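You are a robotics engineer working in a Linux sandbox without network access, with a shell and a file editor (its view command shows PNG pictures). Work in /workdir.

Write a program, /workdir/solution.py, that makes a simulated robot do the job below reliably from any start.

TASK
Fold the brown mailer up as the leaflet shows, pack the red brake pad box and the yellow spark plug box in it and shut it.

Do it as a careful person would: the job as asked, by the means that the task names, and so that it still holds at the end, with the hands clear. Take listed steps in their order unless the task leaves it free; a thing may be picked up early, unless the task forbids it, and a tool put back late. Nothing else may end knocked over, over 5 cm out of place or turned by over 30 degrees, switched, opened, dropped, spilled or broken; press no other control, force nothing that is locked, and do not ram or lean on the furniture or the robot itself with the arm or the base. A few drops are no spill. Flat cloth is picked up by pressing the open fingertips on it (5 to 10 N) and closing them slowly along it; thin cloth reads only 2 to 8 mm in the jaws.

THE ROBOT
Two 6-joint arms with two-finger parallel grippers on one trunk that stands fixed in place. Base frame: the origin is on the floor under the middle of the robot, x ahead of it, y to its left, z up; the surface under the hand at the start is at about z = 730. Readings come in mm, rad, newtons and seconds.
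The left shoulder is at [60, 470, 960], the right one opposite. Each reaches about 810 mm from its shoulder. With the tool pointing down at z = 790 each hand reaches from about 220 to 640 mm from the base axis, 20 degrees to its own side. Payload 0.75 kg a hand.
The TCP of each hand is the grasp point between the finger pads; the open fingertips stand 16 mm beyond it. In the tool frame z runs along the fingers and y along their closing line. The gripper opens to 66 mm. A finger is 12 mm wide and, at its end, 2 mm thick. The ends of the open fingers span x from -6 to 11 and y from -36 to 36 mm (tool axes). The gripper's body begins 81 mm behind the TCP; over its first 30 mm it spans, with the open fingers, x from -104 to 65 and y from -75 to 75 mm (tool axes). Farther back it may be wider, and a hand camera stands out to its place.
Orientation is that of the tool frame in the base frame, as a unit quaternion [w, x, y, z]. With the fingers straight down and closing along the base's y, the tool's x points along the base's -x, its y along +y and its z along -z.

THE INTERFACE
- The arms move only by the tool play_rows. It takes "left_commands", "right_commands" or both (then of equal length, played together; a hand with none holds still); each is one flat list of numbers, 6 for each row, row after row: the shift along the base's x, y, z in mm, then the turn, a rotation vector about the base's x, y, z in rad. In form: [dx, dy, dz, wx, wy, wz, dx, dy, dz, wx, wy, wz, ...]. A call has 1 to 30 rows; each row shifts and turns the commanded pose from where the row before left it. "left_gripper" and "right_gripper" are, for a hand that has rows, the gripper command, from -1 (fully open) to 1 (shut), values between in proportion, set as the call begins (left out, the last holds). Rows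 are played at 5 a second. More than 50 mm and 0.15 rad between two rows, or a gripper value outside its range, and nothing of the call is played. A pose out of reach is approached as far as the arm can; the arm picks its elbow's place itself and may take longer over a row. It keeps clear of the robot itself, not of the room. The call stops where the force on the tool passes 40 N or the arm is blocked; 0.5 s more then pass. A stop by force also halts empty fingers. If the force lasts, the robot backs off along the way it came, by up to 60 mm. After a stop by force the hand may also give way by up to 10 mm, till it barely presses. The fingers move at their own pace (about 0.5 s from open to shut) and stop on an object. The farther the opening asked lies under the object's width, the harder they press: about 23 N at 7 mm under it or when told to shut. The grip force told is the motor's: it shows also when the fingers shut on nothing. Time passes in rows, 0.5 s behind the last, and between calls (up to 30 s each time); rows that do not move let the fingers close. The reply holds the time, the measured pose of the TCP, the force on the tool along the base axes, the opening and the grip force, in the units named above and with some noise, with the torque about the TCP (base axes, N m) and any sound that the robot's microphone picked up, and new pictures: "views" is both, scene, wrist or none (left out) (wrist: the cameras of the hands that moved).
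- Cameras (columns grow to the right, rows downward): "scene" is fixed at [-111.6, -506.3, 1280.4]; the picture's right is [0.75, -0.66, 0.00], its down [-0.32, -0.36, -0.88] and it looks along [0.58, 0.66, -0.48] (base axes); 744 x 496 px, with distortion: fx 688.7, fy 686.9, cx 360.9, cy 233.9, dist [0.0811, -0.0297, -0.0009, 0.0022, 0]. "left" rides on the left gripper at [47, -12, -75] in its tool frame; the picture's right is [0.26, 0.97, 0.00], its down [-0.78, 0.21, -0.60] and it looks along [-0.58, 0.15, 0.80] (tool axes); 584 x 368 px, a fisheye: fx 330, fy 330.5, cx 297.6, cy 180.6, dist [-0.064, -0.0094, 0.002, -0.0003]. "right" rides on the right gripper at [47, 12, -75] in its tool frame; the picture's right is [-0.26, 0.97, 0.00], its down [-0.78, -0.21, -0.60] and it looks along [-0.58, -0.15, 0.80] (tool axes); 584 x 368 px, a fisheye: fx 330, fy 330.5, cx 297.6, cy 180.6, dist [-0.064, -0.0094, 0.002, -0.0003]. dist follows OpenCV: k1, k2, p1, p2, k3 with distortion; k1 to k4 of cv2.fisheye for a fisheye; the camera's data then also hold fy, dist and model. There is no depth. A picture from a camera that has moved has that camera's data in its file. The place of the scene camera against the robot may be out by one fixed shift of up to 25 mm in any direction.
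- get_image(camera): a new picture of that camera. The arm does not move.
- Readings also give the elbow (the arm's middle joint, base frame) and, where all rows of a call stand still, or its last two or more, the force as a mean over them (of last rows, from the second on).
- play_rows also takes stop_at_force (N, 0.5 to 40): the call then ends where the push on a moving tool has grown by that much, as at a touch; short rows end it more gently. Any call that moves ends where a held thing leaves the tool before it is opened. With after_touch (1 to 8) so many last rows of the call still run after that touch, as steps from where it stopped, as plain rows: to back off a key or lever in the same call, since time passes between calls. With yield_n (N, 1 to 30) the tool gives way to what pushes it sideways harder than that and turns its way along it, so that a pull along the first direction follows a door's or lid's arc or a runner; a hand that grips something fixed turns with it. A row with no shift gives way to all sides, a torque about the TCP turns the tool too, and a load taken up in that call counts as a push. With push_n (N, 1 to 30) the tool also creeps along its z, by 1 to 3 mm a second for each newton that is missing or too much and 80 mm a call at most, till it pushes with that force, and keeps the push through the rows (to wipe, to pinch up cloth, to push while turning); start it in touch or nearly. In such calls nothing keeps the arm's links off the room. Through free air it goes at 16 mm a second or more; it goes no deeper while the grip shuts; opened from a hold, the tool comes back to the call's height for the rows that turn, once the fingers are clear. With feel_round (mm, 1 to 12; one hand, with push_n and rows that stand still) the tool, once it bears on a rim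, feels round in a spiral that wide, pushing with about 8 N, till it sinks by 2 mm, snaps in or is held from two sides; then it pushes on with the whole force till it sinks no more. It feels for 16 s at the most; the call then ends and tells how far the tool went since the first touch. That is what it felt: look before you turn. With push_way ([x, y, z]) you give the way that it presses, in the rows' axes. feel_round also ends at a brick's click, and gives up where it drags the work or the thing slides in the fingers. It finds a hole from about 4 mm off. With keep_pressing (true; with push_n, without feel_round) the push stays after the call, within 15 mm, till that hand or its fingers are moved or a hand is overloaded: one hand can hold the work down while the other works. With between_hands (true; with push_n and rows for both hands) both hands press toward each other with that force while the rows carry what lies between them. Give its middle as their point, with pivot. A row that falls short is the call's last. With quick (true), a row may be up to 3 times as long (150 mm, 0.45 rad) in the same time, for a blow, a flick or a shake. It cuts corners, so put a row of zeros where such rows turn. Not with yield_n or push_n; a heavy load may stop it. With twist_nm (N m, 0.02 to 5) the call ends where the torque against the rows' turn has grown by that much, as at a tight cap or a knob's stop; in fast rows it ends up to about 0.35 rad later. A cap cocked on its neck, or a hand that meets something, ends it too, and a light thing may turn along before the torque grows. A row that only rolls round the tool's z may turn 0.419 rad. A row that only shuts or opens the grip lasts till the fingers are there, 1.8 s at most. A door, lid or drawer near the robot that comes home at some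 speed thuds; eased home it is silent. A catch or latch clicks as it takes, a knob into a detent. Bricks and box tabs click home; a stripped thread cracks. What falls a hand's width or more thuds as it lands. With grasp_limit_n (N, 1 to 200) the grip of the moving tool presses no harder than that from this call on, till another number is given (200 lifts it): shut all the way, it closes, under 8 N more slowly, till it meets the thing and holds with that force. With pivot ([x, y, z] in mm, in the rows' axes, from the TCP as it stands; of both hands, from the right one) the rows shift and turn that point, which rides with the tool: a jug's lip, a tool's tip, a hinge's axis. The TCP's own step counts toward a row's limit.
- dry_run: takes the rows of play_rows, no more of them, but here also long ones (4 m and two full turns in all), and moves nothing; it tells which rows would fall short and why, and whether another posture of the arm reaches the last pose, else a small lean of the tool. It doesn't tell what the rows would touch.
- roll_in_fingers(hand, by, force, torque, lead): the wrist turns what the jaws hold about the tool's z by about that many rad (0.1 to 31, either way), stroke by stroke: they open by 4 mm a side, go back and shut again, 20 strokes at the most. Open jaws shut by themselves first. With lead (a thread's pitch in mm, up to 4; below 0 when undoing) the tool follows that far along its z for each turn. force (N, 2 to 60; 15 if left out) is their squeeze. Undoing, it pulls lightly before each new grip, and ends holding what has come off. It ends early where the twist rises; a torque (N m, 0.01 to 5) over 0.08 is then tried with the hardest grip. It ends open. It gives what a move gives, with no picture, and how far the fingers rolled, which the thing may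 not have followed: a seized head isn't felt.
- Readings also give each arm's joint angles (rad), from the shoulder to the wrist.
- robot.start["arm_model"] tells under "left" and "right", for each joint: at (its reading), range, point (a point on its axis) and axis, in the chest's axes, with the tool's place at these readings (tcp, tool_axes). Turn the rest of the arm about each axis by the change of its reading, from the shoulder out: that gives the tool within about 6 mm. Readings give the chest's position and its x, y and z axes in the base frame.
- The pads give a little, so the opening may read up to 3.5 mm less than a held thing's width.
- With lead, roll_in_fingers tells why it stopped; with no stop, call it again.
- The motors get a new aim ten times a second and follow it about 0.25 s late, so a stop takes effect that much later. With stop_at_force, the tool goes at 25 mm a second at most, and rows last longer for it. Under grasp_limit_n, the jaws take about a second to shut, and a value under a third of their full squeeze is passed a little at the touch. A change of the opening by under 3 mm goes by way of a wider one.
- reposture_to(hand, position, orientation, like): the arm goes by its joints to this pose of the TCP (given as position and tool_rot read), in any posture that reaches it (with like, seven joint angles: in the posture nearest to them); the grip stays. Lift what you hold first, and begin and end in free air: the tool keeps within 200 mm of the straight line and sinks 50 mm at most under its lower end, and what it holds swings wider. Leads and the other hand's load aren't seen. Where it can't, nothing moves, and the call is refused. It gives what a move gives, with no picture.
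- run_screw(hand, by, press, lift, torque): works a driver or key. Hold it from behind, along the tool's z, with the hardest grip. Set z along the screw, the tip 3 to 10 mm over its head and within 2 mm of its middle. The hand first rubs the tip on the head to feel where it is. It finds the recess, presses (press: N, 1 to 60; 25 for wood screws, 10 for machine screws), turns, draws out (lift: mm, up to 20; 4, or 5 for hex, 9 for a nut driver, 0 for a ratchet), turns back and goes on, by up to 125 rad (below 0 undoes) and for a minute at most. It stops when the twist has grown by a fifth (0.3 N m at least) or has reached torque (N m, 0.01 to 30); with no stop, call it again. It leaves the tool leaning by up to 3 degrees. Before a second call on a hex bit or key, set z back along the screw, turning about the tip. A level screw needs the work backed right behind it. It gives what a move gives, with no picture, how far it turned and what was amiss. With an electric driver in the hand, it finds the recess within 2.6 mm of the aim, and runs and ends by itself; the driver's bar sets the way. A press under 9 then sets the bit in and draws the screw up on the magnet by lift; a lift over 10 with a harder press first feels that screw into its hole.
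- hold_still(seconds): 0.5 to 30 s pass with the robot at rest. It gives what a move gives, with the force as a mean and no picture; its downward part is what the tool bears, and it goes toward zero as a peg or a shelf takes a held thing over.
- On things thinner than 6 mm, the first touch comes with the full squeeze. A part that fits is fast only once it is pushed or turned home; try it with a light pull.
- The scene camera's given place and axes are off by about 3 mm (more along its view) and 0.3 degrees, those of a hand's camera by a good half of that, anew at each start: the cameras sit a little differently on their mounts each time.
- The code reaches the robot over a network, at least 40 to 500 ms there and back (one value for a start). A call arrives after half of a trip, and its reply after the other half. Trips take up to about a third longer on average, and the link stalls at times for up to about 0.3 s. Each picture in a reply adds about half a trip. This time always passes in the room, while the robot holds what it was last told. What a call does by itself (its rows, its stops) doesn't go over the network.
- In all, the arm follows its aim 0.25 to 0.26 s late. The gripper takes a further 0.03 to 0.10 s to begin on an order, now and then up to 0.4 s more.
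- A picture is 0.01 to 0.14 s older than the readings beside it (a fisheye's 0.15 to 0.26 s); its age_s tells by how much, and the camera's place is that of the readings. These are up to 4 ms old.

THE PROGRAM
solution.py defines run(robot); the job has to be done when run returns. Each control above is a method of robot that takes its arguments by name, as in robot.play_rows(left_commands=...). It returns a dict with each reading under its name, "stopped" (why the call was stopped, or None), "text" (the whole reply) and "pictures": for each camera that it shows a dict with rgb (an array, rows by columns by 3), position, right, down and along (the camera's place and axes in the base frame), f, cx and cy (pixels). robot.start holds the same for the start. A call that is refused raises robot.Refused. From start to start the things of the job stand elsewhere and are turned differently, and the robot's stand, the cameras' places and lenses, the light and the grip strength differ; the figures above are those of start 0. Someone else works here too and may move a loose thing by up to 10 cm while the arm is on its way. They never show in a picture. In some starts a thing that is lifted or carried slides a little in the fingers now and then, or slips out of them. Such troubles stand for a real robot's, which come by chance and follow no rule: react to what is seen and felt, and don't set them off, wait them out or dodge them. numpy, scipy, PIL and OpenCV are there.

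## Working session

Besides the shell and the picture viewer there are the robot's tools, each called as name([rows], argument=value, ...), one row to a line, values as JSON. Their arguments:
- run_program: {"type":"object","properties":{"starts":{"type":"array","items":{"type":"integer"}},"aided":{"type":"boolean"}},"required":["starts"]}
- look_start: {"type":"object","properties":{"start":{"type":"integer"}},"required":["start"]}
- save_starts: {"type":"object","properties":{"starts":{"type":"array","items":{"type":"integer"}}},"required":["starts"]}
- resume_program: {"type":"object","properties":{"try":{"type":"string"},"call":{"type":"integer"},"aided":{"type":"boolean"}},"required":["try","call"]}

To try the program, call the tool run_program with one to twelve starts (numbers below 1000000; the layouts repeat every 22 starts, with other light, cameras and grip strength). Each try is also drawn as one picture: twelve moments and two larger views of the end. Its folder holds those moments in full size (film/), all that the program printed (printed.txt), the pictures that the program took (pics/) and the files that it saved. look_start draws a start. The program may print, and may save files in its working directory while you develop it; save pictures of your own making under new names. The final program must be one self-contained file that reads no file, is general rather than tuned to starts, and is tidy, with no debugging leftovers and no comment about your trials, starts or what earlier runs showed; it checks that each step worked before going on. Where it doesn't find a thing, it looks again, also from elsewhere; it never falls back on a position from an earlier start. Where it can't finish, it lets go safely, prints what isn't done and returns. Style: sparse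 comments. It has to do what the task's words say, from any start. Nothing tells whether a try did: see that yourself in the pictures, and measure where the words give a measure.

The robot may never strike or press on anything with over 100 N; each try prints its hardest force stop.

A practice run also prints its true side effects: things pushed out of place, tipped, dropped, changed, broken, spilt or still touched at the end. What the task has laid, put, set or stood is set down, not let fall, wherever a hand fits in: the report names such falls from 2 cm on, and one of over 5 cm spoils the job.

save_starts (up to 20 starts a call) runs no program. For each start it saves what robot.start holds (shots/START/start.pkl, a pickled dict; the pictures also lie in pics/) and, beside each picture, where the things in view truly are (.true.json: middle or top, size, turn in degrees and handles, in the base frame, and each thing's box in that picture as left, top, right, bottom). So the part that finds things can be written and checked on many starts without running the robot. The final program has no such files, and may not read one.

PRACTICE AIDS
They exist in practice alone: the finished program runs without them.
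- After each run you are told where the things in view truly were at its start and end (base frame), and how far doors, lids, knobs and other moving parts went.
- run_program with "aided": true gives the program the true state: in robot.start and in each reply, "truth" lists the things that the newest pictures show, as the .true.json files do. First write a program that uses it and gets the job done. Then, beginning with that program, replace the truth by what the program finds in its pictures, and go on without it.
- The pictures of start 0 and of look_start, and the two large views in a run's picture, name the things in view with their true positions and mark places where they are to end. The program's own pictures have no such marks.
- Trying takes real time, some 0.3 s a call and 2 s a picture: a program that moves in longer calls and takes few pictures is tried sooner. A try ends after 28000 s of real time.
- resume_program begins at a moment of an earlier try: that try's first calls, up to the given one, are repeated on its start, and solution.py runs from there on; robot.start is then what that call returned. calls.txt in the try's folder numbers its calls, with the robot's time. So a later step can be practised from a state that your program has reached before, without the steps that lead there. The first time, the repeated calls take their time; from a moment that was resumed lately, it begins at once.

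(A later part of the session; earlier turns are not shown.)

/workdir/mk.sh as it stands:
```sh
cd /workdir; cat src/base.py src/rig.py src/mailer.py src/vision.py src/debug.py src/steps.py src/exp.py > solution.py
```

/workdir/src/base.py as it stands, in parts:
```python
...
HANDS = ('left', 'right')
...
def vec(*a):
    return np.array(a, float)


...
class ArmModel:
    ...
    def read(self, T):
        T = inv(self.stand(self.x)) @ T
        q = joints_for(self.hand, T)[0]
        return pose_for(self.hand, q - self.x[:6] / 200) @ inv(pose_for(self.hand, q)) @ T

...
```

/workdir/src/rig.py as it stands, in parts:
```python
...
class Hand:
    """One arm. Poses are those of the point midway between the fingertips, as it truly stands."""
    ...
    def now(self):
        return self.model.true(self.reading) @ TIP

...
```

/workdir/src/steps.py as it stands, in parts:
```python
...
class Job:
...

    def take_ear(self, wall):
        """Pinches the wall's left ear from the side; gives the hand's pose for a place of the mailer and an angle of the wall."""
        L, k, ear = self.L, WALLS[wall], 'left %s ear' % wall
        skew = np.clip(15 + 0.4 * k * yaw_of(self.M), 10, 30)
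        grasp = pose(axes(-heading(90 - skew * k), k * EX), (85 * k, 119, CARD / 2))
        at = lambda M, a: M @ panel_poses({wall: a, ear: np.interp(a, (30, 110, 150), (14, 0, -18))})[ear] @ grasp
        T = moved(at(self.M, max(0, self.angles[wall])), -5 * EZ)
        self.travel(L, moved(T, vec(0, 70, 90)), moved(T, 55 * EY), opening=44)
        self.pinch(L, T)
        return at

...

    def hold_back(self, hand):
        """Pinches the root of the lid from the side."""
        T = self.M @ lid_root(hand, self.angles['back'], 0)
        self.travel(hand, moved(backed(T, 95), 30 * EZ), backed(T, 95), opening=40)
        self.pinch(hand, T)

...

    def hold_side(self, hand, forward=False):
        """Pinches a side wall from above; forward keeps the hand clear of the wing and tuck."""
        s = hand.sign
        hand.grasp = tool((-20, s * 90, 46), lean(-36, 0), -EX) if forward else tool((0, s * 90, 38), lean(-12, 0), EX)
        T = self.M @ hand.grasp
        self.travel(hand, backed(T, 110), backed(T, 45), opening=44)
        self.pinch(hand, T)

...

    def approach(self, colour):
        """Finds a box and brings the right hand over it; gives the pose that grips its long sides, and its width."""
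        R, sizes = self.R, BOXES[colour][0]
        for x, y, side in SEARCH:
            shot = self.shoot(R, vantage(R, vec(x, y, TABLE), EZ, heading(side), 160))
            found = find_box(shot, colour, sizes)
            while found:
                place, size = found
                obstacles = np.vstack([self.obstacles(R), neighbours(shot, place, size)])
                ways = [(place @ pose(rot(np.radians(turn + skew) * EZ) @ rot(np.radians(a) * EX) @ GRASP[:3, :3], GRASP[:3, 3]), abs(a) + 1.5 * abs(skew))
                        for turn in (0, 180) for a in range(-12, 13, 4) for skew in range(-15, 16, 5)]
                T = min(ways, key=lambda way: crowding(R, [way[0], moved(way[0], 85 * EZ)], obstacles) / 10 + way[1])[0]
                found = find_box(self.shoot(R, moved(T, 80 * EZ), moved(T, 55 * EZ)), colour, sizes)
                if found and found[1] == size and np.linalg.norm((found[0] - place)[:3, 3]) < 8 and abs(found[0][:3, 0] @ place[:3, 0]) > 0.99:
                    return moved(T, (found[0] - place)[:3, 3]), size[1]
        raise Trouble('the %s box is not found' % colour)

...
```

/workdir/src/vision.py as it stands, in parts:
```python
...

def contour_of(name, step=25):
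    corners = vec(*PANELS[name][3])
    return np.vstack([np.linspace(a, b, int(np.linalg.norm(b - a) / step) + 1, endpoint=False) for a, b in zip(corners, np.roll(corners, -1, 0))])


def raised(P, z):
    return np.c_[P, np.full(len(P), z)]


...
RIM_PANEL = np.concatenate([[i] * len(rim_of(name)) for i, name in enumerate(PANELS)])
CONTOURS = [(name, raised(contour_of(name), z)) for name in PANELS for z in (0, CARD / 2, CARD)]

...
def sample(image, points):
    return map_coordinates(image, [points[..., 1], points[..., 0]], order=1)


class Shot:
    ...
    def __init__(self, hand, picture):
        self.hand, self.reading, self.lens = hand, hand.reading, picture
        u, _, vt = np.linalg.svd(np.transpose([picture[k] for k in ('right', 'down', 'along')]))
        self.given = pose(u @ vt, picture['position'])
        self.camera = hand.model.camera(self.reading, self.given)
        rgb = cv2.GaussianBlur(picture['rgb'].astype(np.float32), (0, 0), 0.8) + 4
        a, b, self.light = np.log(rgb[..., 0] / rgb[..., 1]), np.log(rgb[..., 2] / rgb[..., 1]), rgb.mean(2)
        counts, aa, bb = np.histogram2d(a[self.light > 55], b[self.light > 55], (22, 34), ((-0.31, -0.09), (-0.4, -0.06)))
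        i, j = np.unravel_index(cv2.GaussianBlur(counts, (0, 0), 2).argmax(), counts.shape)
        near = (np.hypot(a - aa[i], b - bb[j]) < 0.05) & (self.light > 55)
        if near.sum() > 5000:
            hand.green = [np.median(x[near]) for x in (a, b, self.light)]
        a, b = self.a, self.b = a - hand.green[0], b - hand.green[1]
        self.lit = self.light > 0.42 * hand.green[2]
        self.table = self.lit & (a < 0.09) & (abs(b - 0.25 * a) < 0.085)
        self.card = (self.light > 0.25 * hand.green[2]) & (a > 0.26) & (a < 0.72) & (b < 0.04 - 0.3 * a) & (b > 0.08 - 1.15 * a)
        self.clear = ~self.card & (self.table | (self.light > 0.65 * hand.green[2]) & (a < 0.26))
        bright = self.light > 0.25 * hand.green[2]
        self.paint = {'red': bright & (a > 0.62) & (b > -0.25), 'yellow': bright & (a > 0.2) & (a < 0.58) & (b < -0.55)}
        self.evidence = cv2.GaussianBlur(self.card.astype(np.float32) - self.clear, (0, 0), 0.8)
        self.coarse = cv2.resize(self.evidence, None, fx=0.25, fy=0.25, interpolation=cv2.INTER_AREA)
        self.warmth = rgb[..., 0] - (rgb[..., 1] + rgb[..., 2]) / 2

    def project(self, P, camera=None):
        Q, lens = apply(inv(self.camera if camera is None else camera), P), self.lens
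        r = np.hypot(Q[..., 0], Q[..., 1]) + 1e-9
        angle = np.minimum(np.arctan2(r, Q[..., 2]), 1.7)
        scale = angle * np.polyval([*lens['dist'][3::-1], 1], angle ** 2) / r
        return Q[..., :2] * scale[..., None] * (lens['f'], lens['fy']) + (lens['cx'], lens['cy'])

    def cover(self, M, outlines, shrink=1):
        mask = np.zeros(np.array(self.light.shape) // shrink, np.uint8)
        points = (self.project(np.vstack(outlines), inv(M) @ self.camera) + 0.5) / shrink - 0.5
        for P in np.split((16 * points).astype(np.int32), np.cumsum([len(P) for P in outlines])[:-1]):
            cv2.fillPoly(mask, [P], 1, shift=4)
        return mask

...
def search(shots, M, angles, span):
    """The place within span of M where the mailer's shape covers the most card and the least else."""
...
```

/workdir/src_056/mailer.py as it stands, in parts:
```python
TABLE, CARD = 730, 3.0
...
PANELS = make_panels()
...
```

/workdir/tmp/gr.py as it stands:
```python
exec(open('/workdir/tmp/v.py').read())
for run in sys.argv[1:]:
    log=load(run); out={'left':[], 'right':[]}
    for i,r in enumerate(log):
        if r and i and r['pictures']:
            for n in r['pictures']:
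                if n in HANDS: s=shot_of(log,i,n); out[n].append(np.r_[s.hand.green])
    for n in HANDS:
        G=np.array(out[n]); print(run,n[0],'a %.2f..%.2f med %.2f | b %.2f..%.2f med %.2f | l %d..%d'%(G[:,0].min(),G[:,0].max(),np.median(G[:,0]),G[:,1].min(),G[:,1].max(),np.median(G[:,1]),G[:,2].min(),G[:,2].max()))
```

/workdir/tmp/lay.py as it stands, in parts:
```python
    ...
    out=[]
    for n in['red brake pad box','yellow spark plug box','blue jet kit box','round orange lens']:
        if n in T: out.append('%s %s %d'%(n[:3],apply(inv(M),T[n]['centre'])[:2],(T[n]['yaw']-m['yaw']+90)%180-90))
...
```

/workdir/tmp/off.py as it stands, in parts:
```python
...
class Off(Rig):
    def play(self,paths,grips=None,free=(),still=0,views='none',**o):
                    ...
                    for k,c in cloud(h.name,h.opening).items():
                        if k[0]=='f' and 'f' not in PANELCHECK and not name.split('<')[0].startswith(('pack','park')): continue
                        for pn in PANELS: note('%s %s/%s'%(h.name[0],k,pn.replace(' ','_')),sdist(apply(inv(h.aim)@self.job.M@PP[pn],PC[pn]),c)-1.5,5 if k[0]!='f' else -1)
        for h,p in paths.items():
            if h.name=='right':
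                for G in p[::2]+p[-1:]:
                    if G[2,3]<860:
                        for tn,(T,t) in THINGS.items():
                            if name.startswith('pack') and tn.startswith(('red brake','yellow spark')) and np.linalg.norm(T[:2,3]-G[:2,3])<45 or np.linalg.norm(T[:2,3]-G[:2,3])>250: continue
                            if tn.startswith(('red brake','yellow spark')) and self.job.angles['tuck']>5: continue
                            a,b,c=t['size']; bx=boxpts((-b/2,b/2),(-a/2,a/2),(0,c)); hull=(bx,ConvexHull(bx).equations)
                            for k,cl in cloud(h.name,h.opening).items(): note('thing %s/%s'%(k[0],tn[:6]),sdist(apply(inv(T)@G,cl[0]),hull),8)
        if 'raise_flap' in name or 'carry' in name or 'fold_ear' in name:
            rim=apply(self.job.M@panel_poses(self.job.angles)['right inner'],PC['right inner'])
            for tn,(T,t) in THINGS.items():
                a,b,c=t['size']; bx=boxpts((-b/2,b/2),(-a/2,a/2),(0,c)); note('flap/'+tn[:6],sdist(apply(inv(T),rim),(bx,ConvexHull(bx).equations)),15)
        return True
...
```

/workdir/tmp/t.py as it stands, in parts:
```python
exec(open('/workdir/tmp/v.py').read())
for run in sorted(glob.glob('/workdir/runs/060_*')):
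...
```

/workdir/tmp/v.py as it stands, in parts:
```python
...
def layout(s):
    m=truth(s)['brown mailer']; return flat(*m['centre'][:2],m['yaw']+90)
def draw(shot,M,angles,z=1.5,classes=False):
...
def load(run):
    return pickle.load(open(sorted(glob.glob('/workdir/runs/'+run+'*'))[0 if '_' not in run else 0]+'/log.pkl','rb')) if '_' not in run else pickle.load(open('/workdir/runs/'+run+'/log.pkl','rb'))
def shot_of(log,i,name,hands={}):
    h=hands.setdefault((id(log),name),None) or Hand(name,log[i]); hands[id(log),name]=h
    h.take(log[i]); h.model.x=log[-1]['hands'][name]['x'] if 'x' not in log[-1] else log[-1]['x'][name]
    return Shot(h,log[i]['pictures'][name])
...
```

```bash
cd /workdir && cat > tmp/moved.py <<'E'
exec(open('/workdir/tmp/v.py').read())
for run in sorted(glob.glob('/workdir/runs/05[5-9]_*')+glob.glob('/workdir/runs/06*_*')):
    try: log=load(os.path.basename(run))
    except Exception as e: continue
    last={}; out=[]
    for i,r in enumerate(log):
        if not r: continue
        for t in r.get('truth',[]):
            n=t['name']; c=t.get('centre')
            if c is None or n.startswith('brown mailer ') : continue
            if n in last and np.linalg.norm(np.subtract(c,last[n]))>15:
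                w=r.get('where')
                if n=='brown mailer' and w not in ('sight','survey','look','park','hold','hold_side','hold_back','approach','pack','take_ear','press'): pass
                elif n.startswith(('red brake','yellow sp')) and np.hypot(c[0]-370,c[1]-30)<130 or n.startswith(('red brake','yellow sp')) and w=='pack': pass
                elif n in ('round orange lens',) or 'lens' in n or 'bulb' in n: pass
                else: out.append('%d %s %s %s->%s'%(i,w,n[:12],last[n],c))
            last[n]=c
    print(os.path.basename(run),out[:4])
E
python3 tmp/moved.py | cut -c1-300
```

```text
055_start1 []
055_start10 []
055_start20 []
055_start6 []
056_start1 []
056_start10 []
056_start13 []
056_start17 []
056_start2 []
056_start6 []
057_start1 ['188 look brown mailer [390.0, 125.0, 731.0]->[350.0, 133.0, 731.0]', '191 hold_back brown mailer [350.0, 133.0, 731.0]->[329.0, 147.0, 731.0]']
057_start10 []
057_start17 []
057_start2 []
058_start1 []
059_start17 []
060_start110 []
060_start113 []
060_start114 []
060_start115 []
060_start117 []
060_start118 []
060_start119 []
060_start121 []
060_start122 []
060_start124 []
060_start129 []
060_start130 []
```

```bash
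cd /workdir && cat > tmp/slip.py <<'E'
exec(open('/workdir/tmp/v.py').read())
for run in sorted(glob.glob('/workdir/runs/%s_*'%sys.argv[1])):
    log=load(os.path.basename(run)); out=[]
    for n in HANDS:
        ref=None; worst=0
        for i,r in enumerate(log):
            if not i: continue
            h=r['hands'][n]; p=np.array(r[n+'_position'])
            if r[n+'_gripper_force']>10 and r[n+'_opening']>1 and ref is not None and np.allclose(h['aim'],ref[0]):
                d=np.linalg.norm(p-ref[1])
                if d>worst: worst,at=d,'%s%d:%s%s'%(n[0],i,r['where'][:8],(p-ref[1]).round().astype(int))
            else:
                if worst>2.5: out.append(at)
                worst=0; ref=(h['aim'],p)
    print(run[-3:],' '.join(' '.join(out).split()))
E
python3 tmp/slip.py 060 | cut -c1-400
```

```text
110 l46:take_ear[ 1 -1 2] l113:hold_bac[3 2 0] l144:seat[-3 0 0] r156:hold_sid[-1 -3 0] r175:roll_in[ 0 -3 0] r186:seat[0 2 0] r199:pack[-3 -1 -5] r213:pack[1 3 1]
113 l38:take_ear[ 3 -1 3] l49:take_ear[1 0 4] l102:hold[ 1 -1 2] l124:hold_bac[2 4 0] l304:crease_l[ 0 0 -3] r215:pack[-4 1 -3]
114 l38:take_ear[ 0 -2 4] r149:hold_sid[3 1 0] r192:pack[-2 -1 -3] r207:pack[4 2 2] r224:fold_tuc[3 1 0]
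115 l42:take_ear[ 4 -1 4] l57:take_ear[ 3 -2 2] l156:seat[-5 -2 0] r168:hold_sid[3 2 1] r212:pack[-4 -1 -5]
117 l38:take_ear[ 3 -1 7] l49:take_ear[1 0 5] l116:hold_bac[1 3 0] l137:roll_in[0 3 0] l150:seat[-5 -4 0] l211:roll_in[1 3 0] r72:hold[1 2 3]
118 l38:take_ear[ 1 -1 4] l49:take_ear[ 0 -1 4] l60:take_ear[-2 0 2] l94:hold[ 2 -2 0] l137:roll_in[0 3 0] l300:let_go[-3 -1 1] r204:pack[ 2 4 -1] r218:pack[3 0 2] r236:fold_tuc[ 2 0 -2] r281:fold_win[-2 -2 0]
119 l38:take_ear[ 2 -1 4] l49:take_ear[ 2 -2 2] l105:hold_bac[3 2 0] l137:seat[-5 -1 0] l283:crease_l[ 1 0 -2] r192:pack[2 3 1] r207:pack[-2 2 -2]
121 l38:take_ear[3 0 5] l49:take_ear[-1 -2 7] l83:hold[2 0 3] l126:roll_in[1 3 0] r61:hold[2 1 0] r71:fold_ear[ -1 -13 -21] r193:hold_sid[-2 -2 0] r237:hold_sid[ 0 -2 0]
122 l102:take_ear[2 2 2]
124 l49:take_ear[ 2 -1 3] l290:let_go[-3 -2 1] r193:pack[2 0 1] r208:pack[-2 -2 -1]
129 l68:take_ear[ 2 -1 3] l124:hold_bac[ 1 2 -2] l148:roll_in[0 3 0] l298:crease_l[-1 1 -2] l303:let_go[-1 0 2] r239:fold_tuc[ 2 -1 -2]
130 l38:take_ear[ 1 -1 5] l49:take_ear[ 0 -1 3] l63:stand_wa[ 1 -2 1] r217:pack[-2 7 0]
```

```bash
cd /workdir && cp -r src src_060 && python3 - <<'E'
import re
p='src/vision.py'; s=open(p).read()
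old=s[s.index("        counts, aa, bb = np.histogram2d"):s.index("        a, b = self.a, self.b = ")]
new='''        on_table = self.cover(np.eye(4), [TABLE_MIDDLE]).view(bool) & (self.light > 55)
        counts, aa, bb = np.histogram2d(a[on_table], b[on_table], (26, 38), ((-0.33, -0.07), (-0.4, -0.02)))
        i, j = np.unravel_index(cv2.GaussianBlur(counts, (0, 0), 2).argmax(), counts.shape)
        near = (np.hypot(a - aa[i], b - bb[j]) < 0.05) & on_table
        if near.sum() > 3000:
            hand.green = [np.median(x[near]) for x in (a, b, self.light)]
'''
s=s.replace(old,new)
s=s.replace('''def contour_of(name, step=25):
    corners = vec(*PANELS[name][3])
''','''def contour_of(corners, step=25):
    corners = vec(*corners)
''')
s=s.replace("CONTOURS = [(name, raised(contour_of(name), z)) for name in PANELS for z in (0, CARD / 2, CARD)]",
"CONTOURS = [(name, raised(contour_of(PANELS[name][3]), z)) for name in PANELS for z in (0, CARD / 2, CARD)]\nTABLE_MIDDLE = raised(contour_of([(250, -330), (590, -330), (590, 150), (250, 150)]), TABLE)")
s=s.replace("a, b = self.a, self.b = a - hand","a, b = a - hand")
open(p,'w').write(s)
E
grep -n "\.a\b\|\.b\b" src/vision.py src/steps.py | head; sh mk.sh; python3 tmp/gr.py $(cd runs; ls -d 060_*); cat tmp/off.py
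```

```text
060_start110 l a -0.16..-0.14 med -0.15 | b -0.23..-0.22 med -0.22 | l 74..105
060_start110 r a -0.13..-0.09 med -0.11 | b -0.26..-0.23 med -0.25 | l 71..94
060_start113 l a -0.14..-0.11 med -0.12 | b -0.21..-0.19 med -0.21 | l 79..109
060_start113 r a -0.18..-0.11 med -0.16 | b -0.18..-0.13 med -0.16 | l 82..115
060_start114 l a -0.19..-0.17 med -0.18 | b -0.13..-0.12 med -0.12 | l 77..95
060_start114 r a -0.26..-0.21 med -0.24 | b -0.09..-0.06 med -0.08 | l 70..99
060_start115 l a -0.25..-0.22 med -0.23 | b -0.17..-0.16 med -0.16 | l 77..129
060_start115 r a -0.19..-0.13 med -0.17 | b -0.18..-0.14 med -0.16 | l 81..122
060_start117 l a -0.17..-0.15 med -0.16 | b -0.20..-0.19 med -0.20 | l 95..133
060_start117 r a -0.14..-0.10 med -0.12 | b -0.22..-0.19 med -0.20 | l 95..133
060_start118 l a -0.24..-0.22 med -0.23 | b -0.17..-0.15 med -0.16 | l 73..102
060_start118 r a -0.13..-0.08 med -0.11 | b -0.18..-0.15 med -0.17 | l 90..122
060_start119 l a -0.20..-0.18 med -0.19 | b -0.19..-0.18 med -0.19 | l 80..110
060_start119 r a -0.17..-0.12 med -0.15 | b -0.20..-0.18 med -0.19 | l 82..111
060_start121 l a -0.18..-0.13 med -0.17 | b -0.21..-0.18 med -0.20 | l 84..113
060_start121 r a -0.20..-0.17 med -0.19 | b -0.19..-0.16 med -0.17 | l 93..121
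060_start122 l a -0.25..-0.19 med -0.24 | b -0.15..-0.12 med -0.15 | l 79..114
060_start122 r a -0.23..-0.17 med -0.22 | b -0.15..-0.11 med -0.14 | l 87..121
060_start124 l a -0.22..-0.20 med -0.21 | b -0.20..-0.19 med -0.20 | l 77..101
060_start124 r a -0.26..-0.21 med -0.24 | b -0.17..-0.14 med -0.16 | l 84..114
060_start129 l a -0.16..-0.10 med -0.14 | b -0.23..-0.20 med -0.23 | l 81..111
060_start129 r a -0.18..-0.12 med -0.15 | b -0.21..-0.18 med -0.20 | l 82..114
060_start130 l a -0.16..-0.14 med -0.15 | b -0.27..-0.25 med -0.26 | l 79..110
060_start130 r a -0.16..-0.11 med -0.14 | b -0.26..-0.23 med -0.25 | l 80..112
# offline run of script(): ideal tracking, reports reach / limits / keep-out / hand-hand trouble
import sys,os; os.chdir('/workdir/tmp')
exec(open('/workdir/tmp/chk.py').read())
exec(open('/workdir/solution.py').read().replace('class Hand:','class Hand:',1))
from dev import start
OFFLINE=True
PANELCHECK=[a for a in sys.argv[2:]]; VERB='v' in PANELCHECK
class Off(Rig):
    def play(self,paths,grips=None,free=(),still=0,views='none',**o):
        self.reply['pictures']=dict(left=0,right=0)
        for h,g in (grips or {}).items(): h.grip=g
        f=sys._getframe(1)
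        while f.f_code.co_name in('go','travel','shoot','pinch','follow'): f=f.f_back
        name=f.f_code.co_name+':%d<'%f.f_lineno+f.f_back.f_code.co_name; worst=self.W.setdefault(name if VERB else name.split(':')[0]+'<%d'%f.f_back.f_lineno,{})
        def note(k,v,lim):
            if v<lim and v<worst.get(k,1e9): worst[k]=v
        if 'grasp_limit_n' in o: self.held=o['grasp_limit_n']==18
        n=max(len(p) for p in paths.values()); self.t+=(n+still)*.2+.8
        for i in range(n):
            for h,p in paths.items():
                h.aim=p[min(i,len(p)-1)]; h.reading=h.goal=h.aim@inv(TIP); h.opening=max(33*(1-h.grip),getattr(self.job,'width',2) if o.get('grasp_limit_n')==18 or getattr(self,'held',0) else 2)
                q,sp=joints_for(h.name,h.reading); ('q' in PANELCHECK and i==len(p)-1) and print(name,h.name[0],np.degrees(q).round()); note(h.name[0]+' reach',sp,10)
                lim=np.minimum(q-LIMITS[:,0],LIMITS[:,1]-q); note(h.name[0]+' limit%d'%(lim.argmin()+1),lim.min()*57,6); note(h.name[0]+' wrist',q[4]*57,15)
                for k,v in parts(h.name,h.opening).items():
                    W=apply(h.aim,cloud(h.name,h.opening)[k][0]); note(h.name[0]+' base '+k,np.maximum(W[:,0]-179,W[:,2]-838).min(),8)
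                    if k[0]!='f': note(h.name[0]+' table '+k,np.maximum(W[:,2]-730,W[:,1]-self.job.edge).min(),15)
            if (i%3==0 or i==n-1) and np.linalg.norm(self.left.aim[:3,3]-self.right.aim[:3,3])<330:
                Tl,Tr=self.left.aim,self.right.aim
                for k,c in cloud('left',self.left.opening).items():
                    for k2,c2 in cloud('right',self.right.opening).items():
                        note('hands %s/%s'%(k,k2),max(sdist(apply(inv(Tr)@Tl,c[0]),c2),sdist(apply(inv(Tl)@Tr,c2[0]),c)),20)
            if (i%2==0 or i==n-1) and not name.startswith(('drag','carry','stand_wall','straighten')):
                PP=panel_poses(self.job.angles)
                for h in paths:
                    if getattr(self.job,'load',None) is not None:
                        bx=boxpts((-43,43),(-23,23),(0,22)); c=(bx,ConvexHull(bx).equations)
                        for pn in PANELS: note('load/%s'%(pn.replace(' ','_')),sdist(apply(inv(h.aim@self.job.load)@self.job.M@PP[pn],PC[pn]),c)-1.5,8)
                    for k,c in cloud(h.name,h.opening).items():
                        if k[0]=='f' and 'f' not in PANELCHECK and not name.split('<')[0].startswith(('pack','park')): continue
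                        for pn in PANELS: note('%s %s/%s'%(h.name[0],k,pn.replace(' ','_')),sdist(apply(inv(h.aim)@self.job.M@PP[pn],PC[pn]),c)-1.5,5 if k[0]!='f' else -1)
        for h,p in paths.items():
            if h.name=='right':
                for G in p[::2]+p[-1:]:
                    if G[2,3]<860:
                        for tn,(T,t) in THINGS.items():
                            if name.startswith('pack') and tn.startswith(('red brake','yellow spark')) and np.linalg.norm(T[:2,3]-G[:2,3])<45 or np.linalg.norm(T[:2,3]-G[:2,3])>250: continue
                            if tn.startswith(('red brake','yellow spark')) and self.job.angles['tuck']>5: continue
                            a,b,c=t['size']; bx=boxpts((-b/2,b/2),(-a/2,a/2),(0,c)); hull=(bx,ConvexHull(bx).equations)
                            for k,cl in cloud(h.name,h.opening).items(): note('thing %s/%s'%(k[0],tn[:6]),sdist(apply(inv(T)@G,cl[0]),hull),8)
        if 'raise_flap' in name or 'carry' in name or 'fold_ear' in name:
            rim=apply(self.job.M@panel_poses(self.job.angles)['right inner'],PC['right inner'])
            for tn,(T,t) in THINGS.items():
                a,b,c=t['size']; bx=boxpts((-b/2,b/2),(-a/2,a/2),(0,c)); note('flap/'+tn[:6],sdist(apply(inv(T),rim),(bx,ConvexHull(bx).equations)),15)
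        return True
def find_box(shot,c,sizes):
    job.width=sizes[0][1]; return job.true_item(c+(' brake' if c=='red' else ' spark')),sizes[0]
neighbours=lambda *a: np.zeros((0,3))
Off.wait=lambda s,t: None
class Shot:
    def __init__(s,*a): pass
EDGE={1:300,6:260,10:312,20:298}
Hand.pressing=lambda s,G,f: G
class Fake:
    def __init__(s,k): s.start=start(k)
    def hold_still(s,seconds): pass
ALL={}
for LAYOUT in (range(22) if sys.argv[1]=='all' else map(int,sys.argv[1].split(','))):
    rig=Off(Fake(LAYOUT)); rig.t=0; rig.W={}; rig.G=np.eye(4); rig.reply=dict(rig.reply)
    job=type('J',(Debug,Job),{})(rig); job.M=layout(LAYOUT); rig.job=job; job.edge=EDGE.get(LAYOUT,290)
    THINGS={n+str(i):(flat(*t['centre'][:2],t['yaw']+90),t) for i,(n,t) in enumerate(truth(LAYOUT).items()) if not n.startswith('brown') and 'centre' in t and 'size' in t and t['centre'][2]>700}
    if STATE and 'r' in PANELCHECK:
        r=pickle.load(open('/workdir/runs/%s/log.pkl'%STATE[0],'rb'))[STATE[1]]; job.__dict__.update(r['job'])
        for h in rig.hands: h.__dict__.update({k:v for k,v in r['hands'][h.name].items() if k!='x'})
    else:
        for h in rig.hands: h.aim=job.outlook(h,265)
    script(job)
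    for n,w in rig.W.items():
        for k,v in w.items(): ALL.setdefault(n,{}).setdefault(k,[]).append((v,LAYOUT))
for n,w in ALL.items():
    if w: print(n,' '.join('[%s %d @%d x%d]'%(k,*min(v),len(v)) for k,v in w.items()))
print('time %d'%rig.t)
```

```bash
cd /workdir && cat > tmp/edge.py <<'E'
exec(open('/workdir/tmp/v.py').read())
def curve(shot):
    ys = np.arange(130, 400)
    grid = np.stack(np.meshgrid(np.arange(250, 590, 3), ys, [TABLE]), -1)[:, :, 0]
    pixels = shot.project(grid)
    table, beyond = (sample(mask.astype(np.float32), pixels) for mask in (shot.table, ~shot.table & ~shot.card))
    step=(table[:-16] * table[5:-11] * beyond[11:-5] * beyond[16:]).sum(1)
    return ys[8:-8],np.convolve(step, np.hanning(9)/4, 'same')
for run in sorted(glob.glob('/workdir/runs/060_*')):
    log=load(os.path.basename(run)); out=[]; tot=0
    for i in range(1,27):
        for n in log[i]['pictures']:
            ys,c=curve(shot_of(log,i,n)); tot=tot+c
            if c.max()>15 or i==24: out.append(('*' if i==24 else '')+'%d(%d)'%(ys[c.argmax()],c.max()))
    k=tot.argmax(); print(run[-3:],'G%.0f'%log[-1]['G'][1,3],'sum',ys[k],int(tot[k]),'next',int(tot[abs(ys-ys[k])>15].max()),' '.join(out))
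E
python3 tmp/edge.py
```

```text
110 G-1 sum 296 515 next 39 292(19) 289(16) 297(66) 295(84) 299(61) 293(32) 294(50) 295(23) 297(30) 295(18) 298(51) *293(71) 295(46) 296(51)
113 G-0 sum 296 496 next 39 291(41) 290(29) 299(66) 295(88) 301(63) 291(32) 291(19) 286(22) 284(21) 296(50) 296(50) 304(47) 295(44) 299(64) *292(85) 294(19) 299(73)
114 G-1 sum 298 577 next 51 293(44) 292(27) 302(60) 298(87) 303(60) 294(45) 283(23) 302(27) 296(31) 297(66) 299(54) 299(53) 299(64) *295(84) 296(65)
115 G-0 sum 240 616 next 19 238(71) 238(57) 242(24) 248(55) 242(94) 250(83) 237(58) 240(25) 241(28) 233(21) 239(25) 247(65) 241(21) 240(37) 239(56) *240(104) 241(15) 242(50)
117 G1 sum 296 581 next 36 293(42) 291(33) 298(62) 296(87) 299(58) 295(35) 284(26) 296(27) 300(28) 296(48) 298(40) 297(43) 300(55) *294(85) 290(45)
118 G0 sum 293 577 next 41 289(47) 289(34) 297(62) 293(89) 297(64) 289(35) 282(21) 282(18) 293(47) 294(54) 295(50) 293(38) 297(60) *290(84) 292(33) 294(73)
119 G-1 sum 298 515 next 32 294(42) 291(34) 300(61) 297(67) 301(48) 294(47) 294(35) 297(15) 298(48) 299(48) 300(37) 299(30) 301(56) *295(86) 299(30) 299(40)
121 G2 sum 301 610 next 41 300(52) 299(24) 302(67) 302(45) 305(37) 298(47) 299(31) 302(21) 301(18) 301(28) 304(15) 304(28) 302(48) 302(44) 304(58) *300(84) 305(15) 298(55)
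122 G-2 sum 188 495 next 163 188(59) 187(68) 199(60) 205(77) 197(82) 205(82) 198(24) 186(45) 190(20) 196(49) 191(20) 186(28) 189(44) 183(23) 186(54) 188(44) *189(51) 192(57) 190(44)
124 G-0 sum 245 657 next 24 241(64) 241(48) 248(37) 255(66) 248(63) 255(47) 243(60) 244(34) 248(17) 244(42) 237(26) 248(27) 248(38) 248(62) 249(34) 245(65) 248(55) *243(102) 247(39) 243(56)
129 G1 sum 246 793 next 21 244(53) 243(51) 247(32) 255(78) 248(83) 257(62) 248(17) 243(61) 245(27) 244(35) 245(25) 252(26) 246(52) 249(78) 245(53) 246(68) 247(72) *245(108) 247(17) 248(59)
130 G0 sum 292 489 next 33 289(40) 288(18) 294(57) 292(76) 296(42) 291(42) 291(17) 280(26) 285(17) 296(40) 296(45) 298(33) 292(30) 297(39) *291(79) 293(23) 295(32)
```

```bash
cd /workdir && cat > tmp/shut.py <<'E'
import sys,re
for run in sys.argv[1:]:
    A={}; out=[]
    for l in open('/workdir/runs/%s/log.txt'%run):
        if l[0]=='#': continue
        w=l.split(); A.update(x.split('=') for x in w if '=' in x)
        if w[1]=='shut':
            d=re.search(r' d\[(.*?)\]',l).group(1).split(); z=float(re.search(r'\[(.*?)\]',l).group(1).split()[2])
            out.append('%s/%s z%d+%s'%(A.get('lid'),A.get('tuck'),z,d[2]))
        elif out and w[1]=='look': out.append('F'+A['F']); break
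    print(run[-3:],' | '.join(out[2:]))
E
python3 tmp/shut.py $(cd runs; ls -d 060_*); cat > tmp/bear.py <<'E'
exec(open('/workdir/tmp/v.py').read())
for run in sorted(glob.glob('/workdir/runs/%s_*'%sys.argv[1])):
    log=load(os.path.basename(run)); out=[]
    for i,r in enumerate(log):
        if i and r['where'] in('bear','set_back'):
            for n in HANDS:
                g=r['hands'][n].get('grasp')
                if g is not None and not np.allclose(r['hands'][n]['aim'],log[i-1]['hands'][n]['aim']):
                    h=Hand(n,r); h.model.x=log[-1]['x'][n]; out.append('%s%.0f'%(n[0],h.now[2,3]-730-g[2,3]))
    print(run[-3:],' '.join(out))
E
python3 tmp/bear.py 060
```

```text
110 44/87 z107+-1 | 53/99 z94+0 | 59/101 z85+0 | 63/101 z80+1 | 66/101 z77+2 | 87/92 z70+3 | 91/88 z65+8 | 91/88 z65+8 | 91/88 z79+-2 | 91/88 z124+-3 | F85
113 44/85 z106+-2 | 53/100 z93+-2 | 59/102 z85+-1 | 62/100 z80+1 | 67/100 z75+-1 | 87/92 z69+1 | 91/88 z64+7 | 91/88 z64+7 | 91/88 z79+-3 | 91/88 z124+-4 | F85
114 44/87 z107+-1 | 52/103 z95+0 | 58/105 z85+0 | 63/102 z80+1 | 65/100 z78+3 | 86/92 z71+4 | 91/88 z65+8 | 91/88 z65+8 | 91/88 z77+-4 | 91/88 z124+-4 | F85
115 44/88 z107+-2 | 54/101 z94+0 | 61/101 z84+-1 | 62/101 z82+3 | 67/101 z77+2 | 88/91 z71+3 | 91/88 z65+8 | 91/88 z65+8 | 91/88 z79+-3 | 91/88 z123+-5 | F85
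117 
118 45/83 z106+-3 | 54/97 z93+-2 | 60/98 z85+-1 | 60/98 z84+4 | 63/98 z80+0 | 65/90 z79+4 | 81/74 z77+9 | 85/58 z71+14 | 85/52 z70+13 | 73/59 z86+5 | 53/59 z129+2 | F91
119 43/87 z108+0 | 53/100 z95+0 | 60/100 z85+-1 | 62/100 z81+2 | 65/100 z79+4 | 87/92 z71+3 | 91/88 z65+7 | 91/88 z65+7 | 91/88 z81+-1 | 91/88 z125+-2 | F85
121 
122 
124 44/86 z107+-2 | 54/99 z93+-1 | 60/103 z85+-1 | 63/100 z80+1 | 69/100 z76+0 | 88/91 z69+2 | 91/88 z65+7 | 91/88 z65+7 | 91/88 z78+-4 | 91/88 z122+-6 | F85
129 46/85 z105+-3 | 54/97 z93+-1 | 59/101 z85+0 | 61/100 z82+3 | 67/100 z77+2 | 86/92 z71+3 | 91/88 z64+8 | 91/88 z64+8 | 91/88 z78+-4 | 91/88 z123+-4 | F85
130 46/85 z106+-3 | 55/99 z92+-2 | 60/100 z84+-1 | 65/100 z79+-1 | 70/100 z74+-1 | 90/89 z68+1 | 91/88 z65+8 | 91/88 z65+8 | 91/88 z77+-5 | 91/88 z122+-5 | F85
110 r1 r5 l-1 l1 l-1 l-2 l7 l-1 l-1 l-1 r-2 r-1 r-2 r-1 l1 l2 r-0 r3 r1 r2
113 r-0 r4 l-2 l1 l-2 l-2 l5 l-2 l-2 l-3 r0 r1 r0 r1 l1 l4 r-1 r3 r0 r1
114 r1 r3 l-0 l1 l-1 l-2 l6 l-2 l-2 l-3 r-0 r1 r-0 r0 l1 l3 r-1 r2 r-0 r2
115 r-2 r2 l-0 l2 l-1 l-2 l6 l-2 l-2 l-3 r-1 r3 r-1 r1 l-3 l-1 r0 r3 r-3 r-0
117 r0 r5 l0 l4 l-1 l-1 l5 l-1 l-1 l-2 l-1 l-1 l7 l-1 l-1 l-0 l-0 l7 l-1 l-0
118 r2 r6 l1 l3 l-2 l-2 l6 l-2 l-2 l-2 r-0 r0 r-0 r0 l1 l3 r2 r2 r0 r2
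119 r1 r5 l-1 l0 l-2 l-2 l8 l-2 l-2 l-3 r-1 r2 r-1 r1 l1 l3 r-0 r2 r-0 r1
121 r-0 r-11 l-2 l0 l-2 l-3 l7 l-3 l-3 l-3 r1 r2 r1 r1 r-1 r-1 r-2 r1 r-1 r-0 r-1 r-1
122 
124 r0 r4 l-0 l1 l0 l0 l7 l0 l0 l-0 r-1 r0 r-0 r0 l-1 l1 r-0 r3 r-0 r2
129 r0 r5 l-1 l1 l-0 l-1 l6 l0 l0 l0 r-0 r1 r-0 r0 l-1 l1 r1 r4 r-2 r-1
130 r1 r5 l-1 l2 l1 l-0 l6 l0 l1 l0 r0 r1 r1 r2 l-1 l1 r0 r5 r1 r1
```

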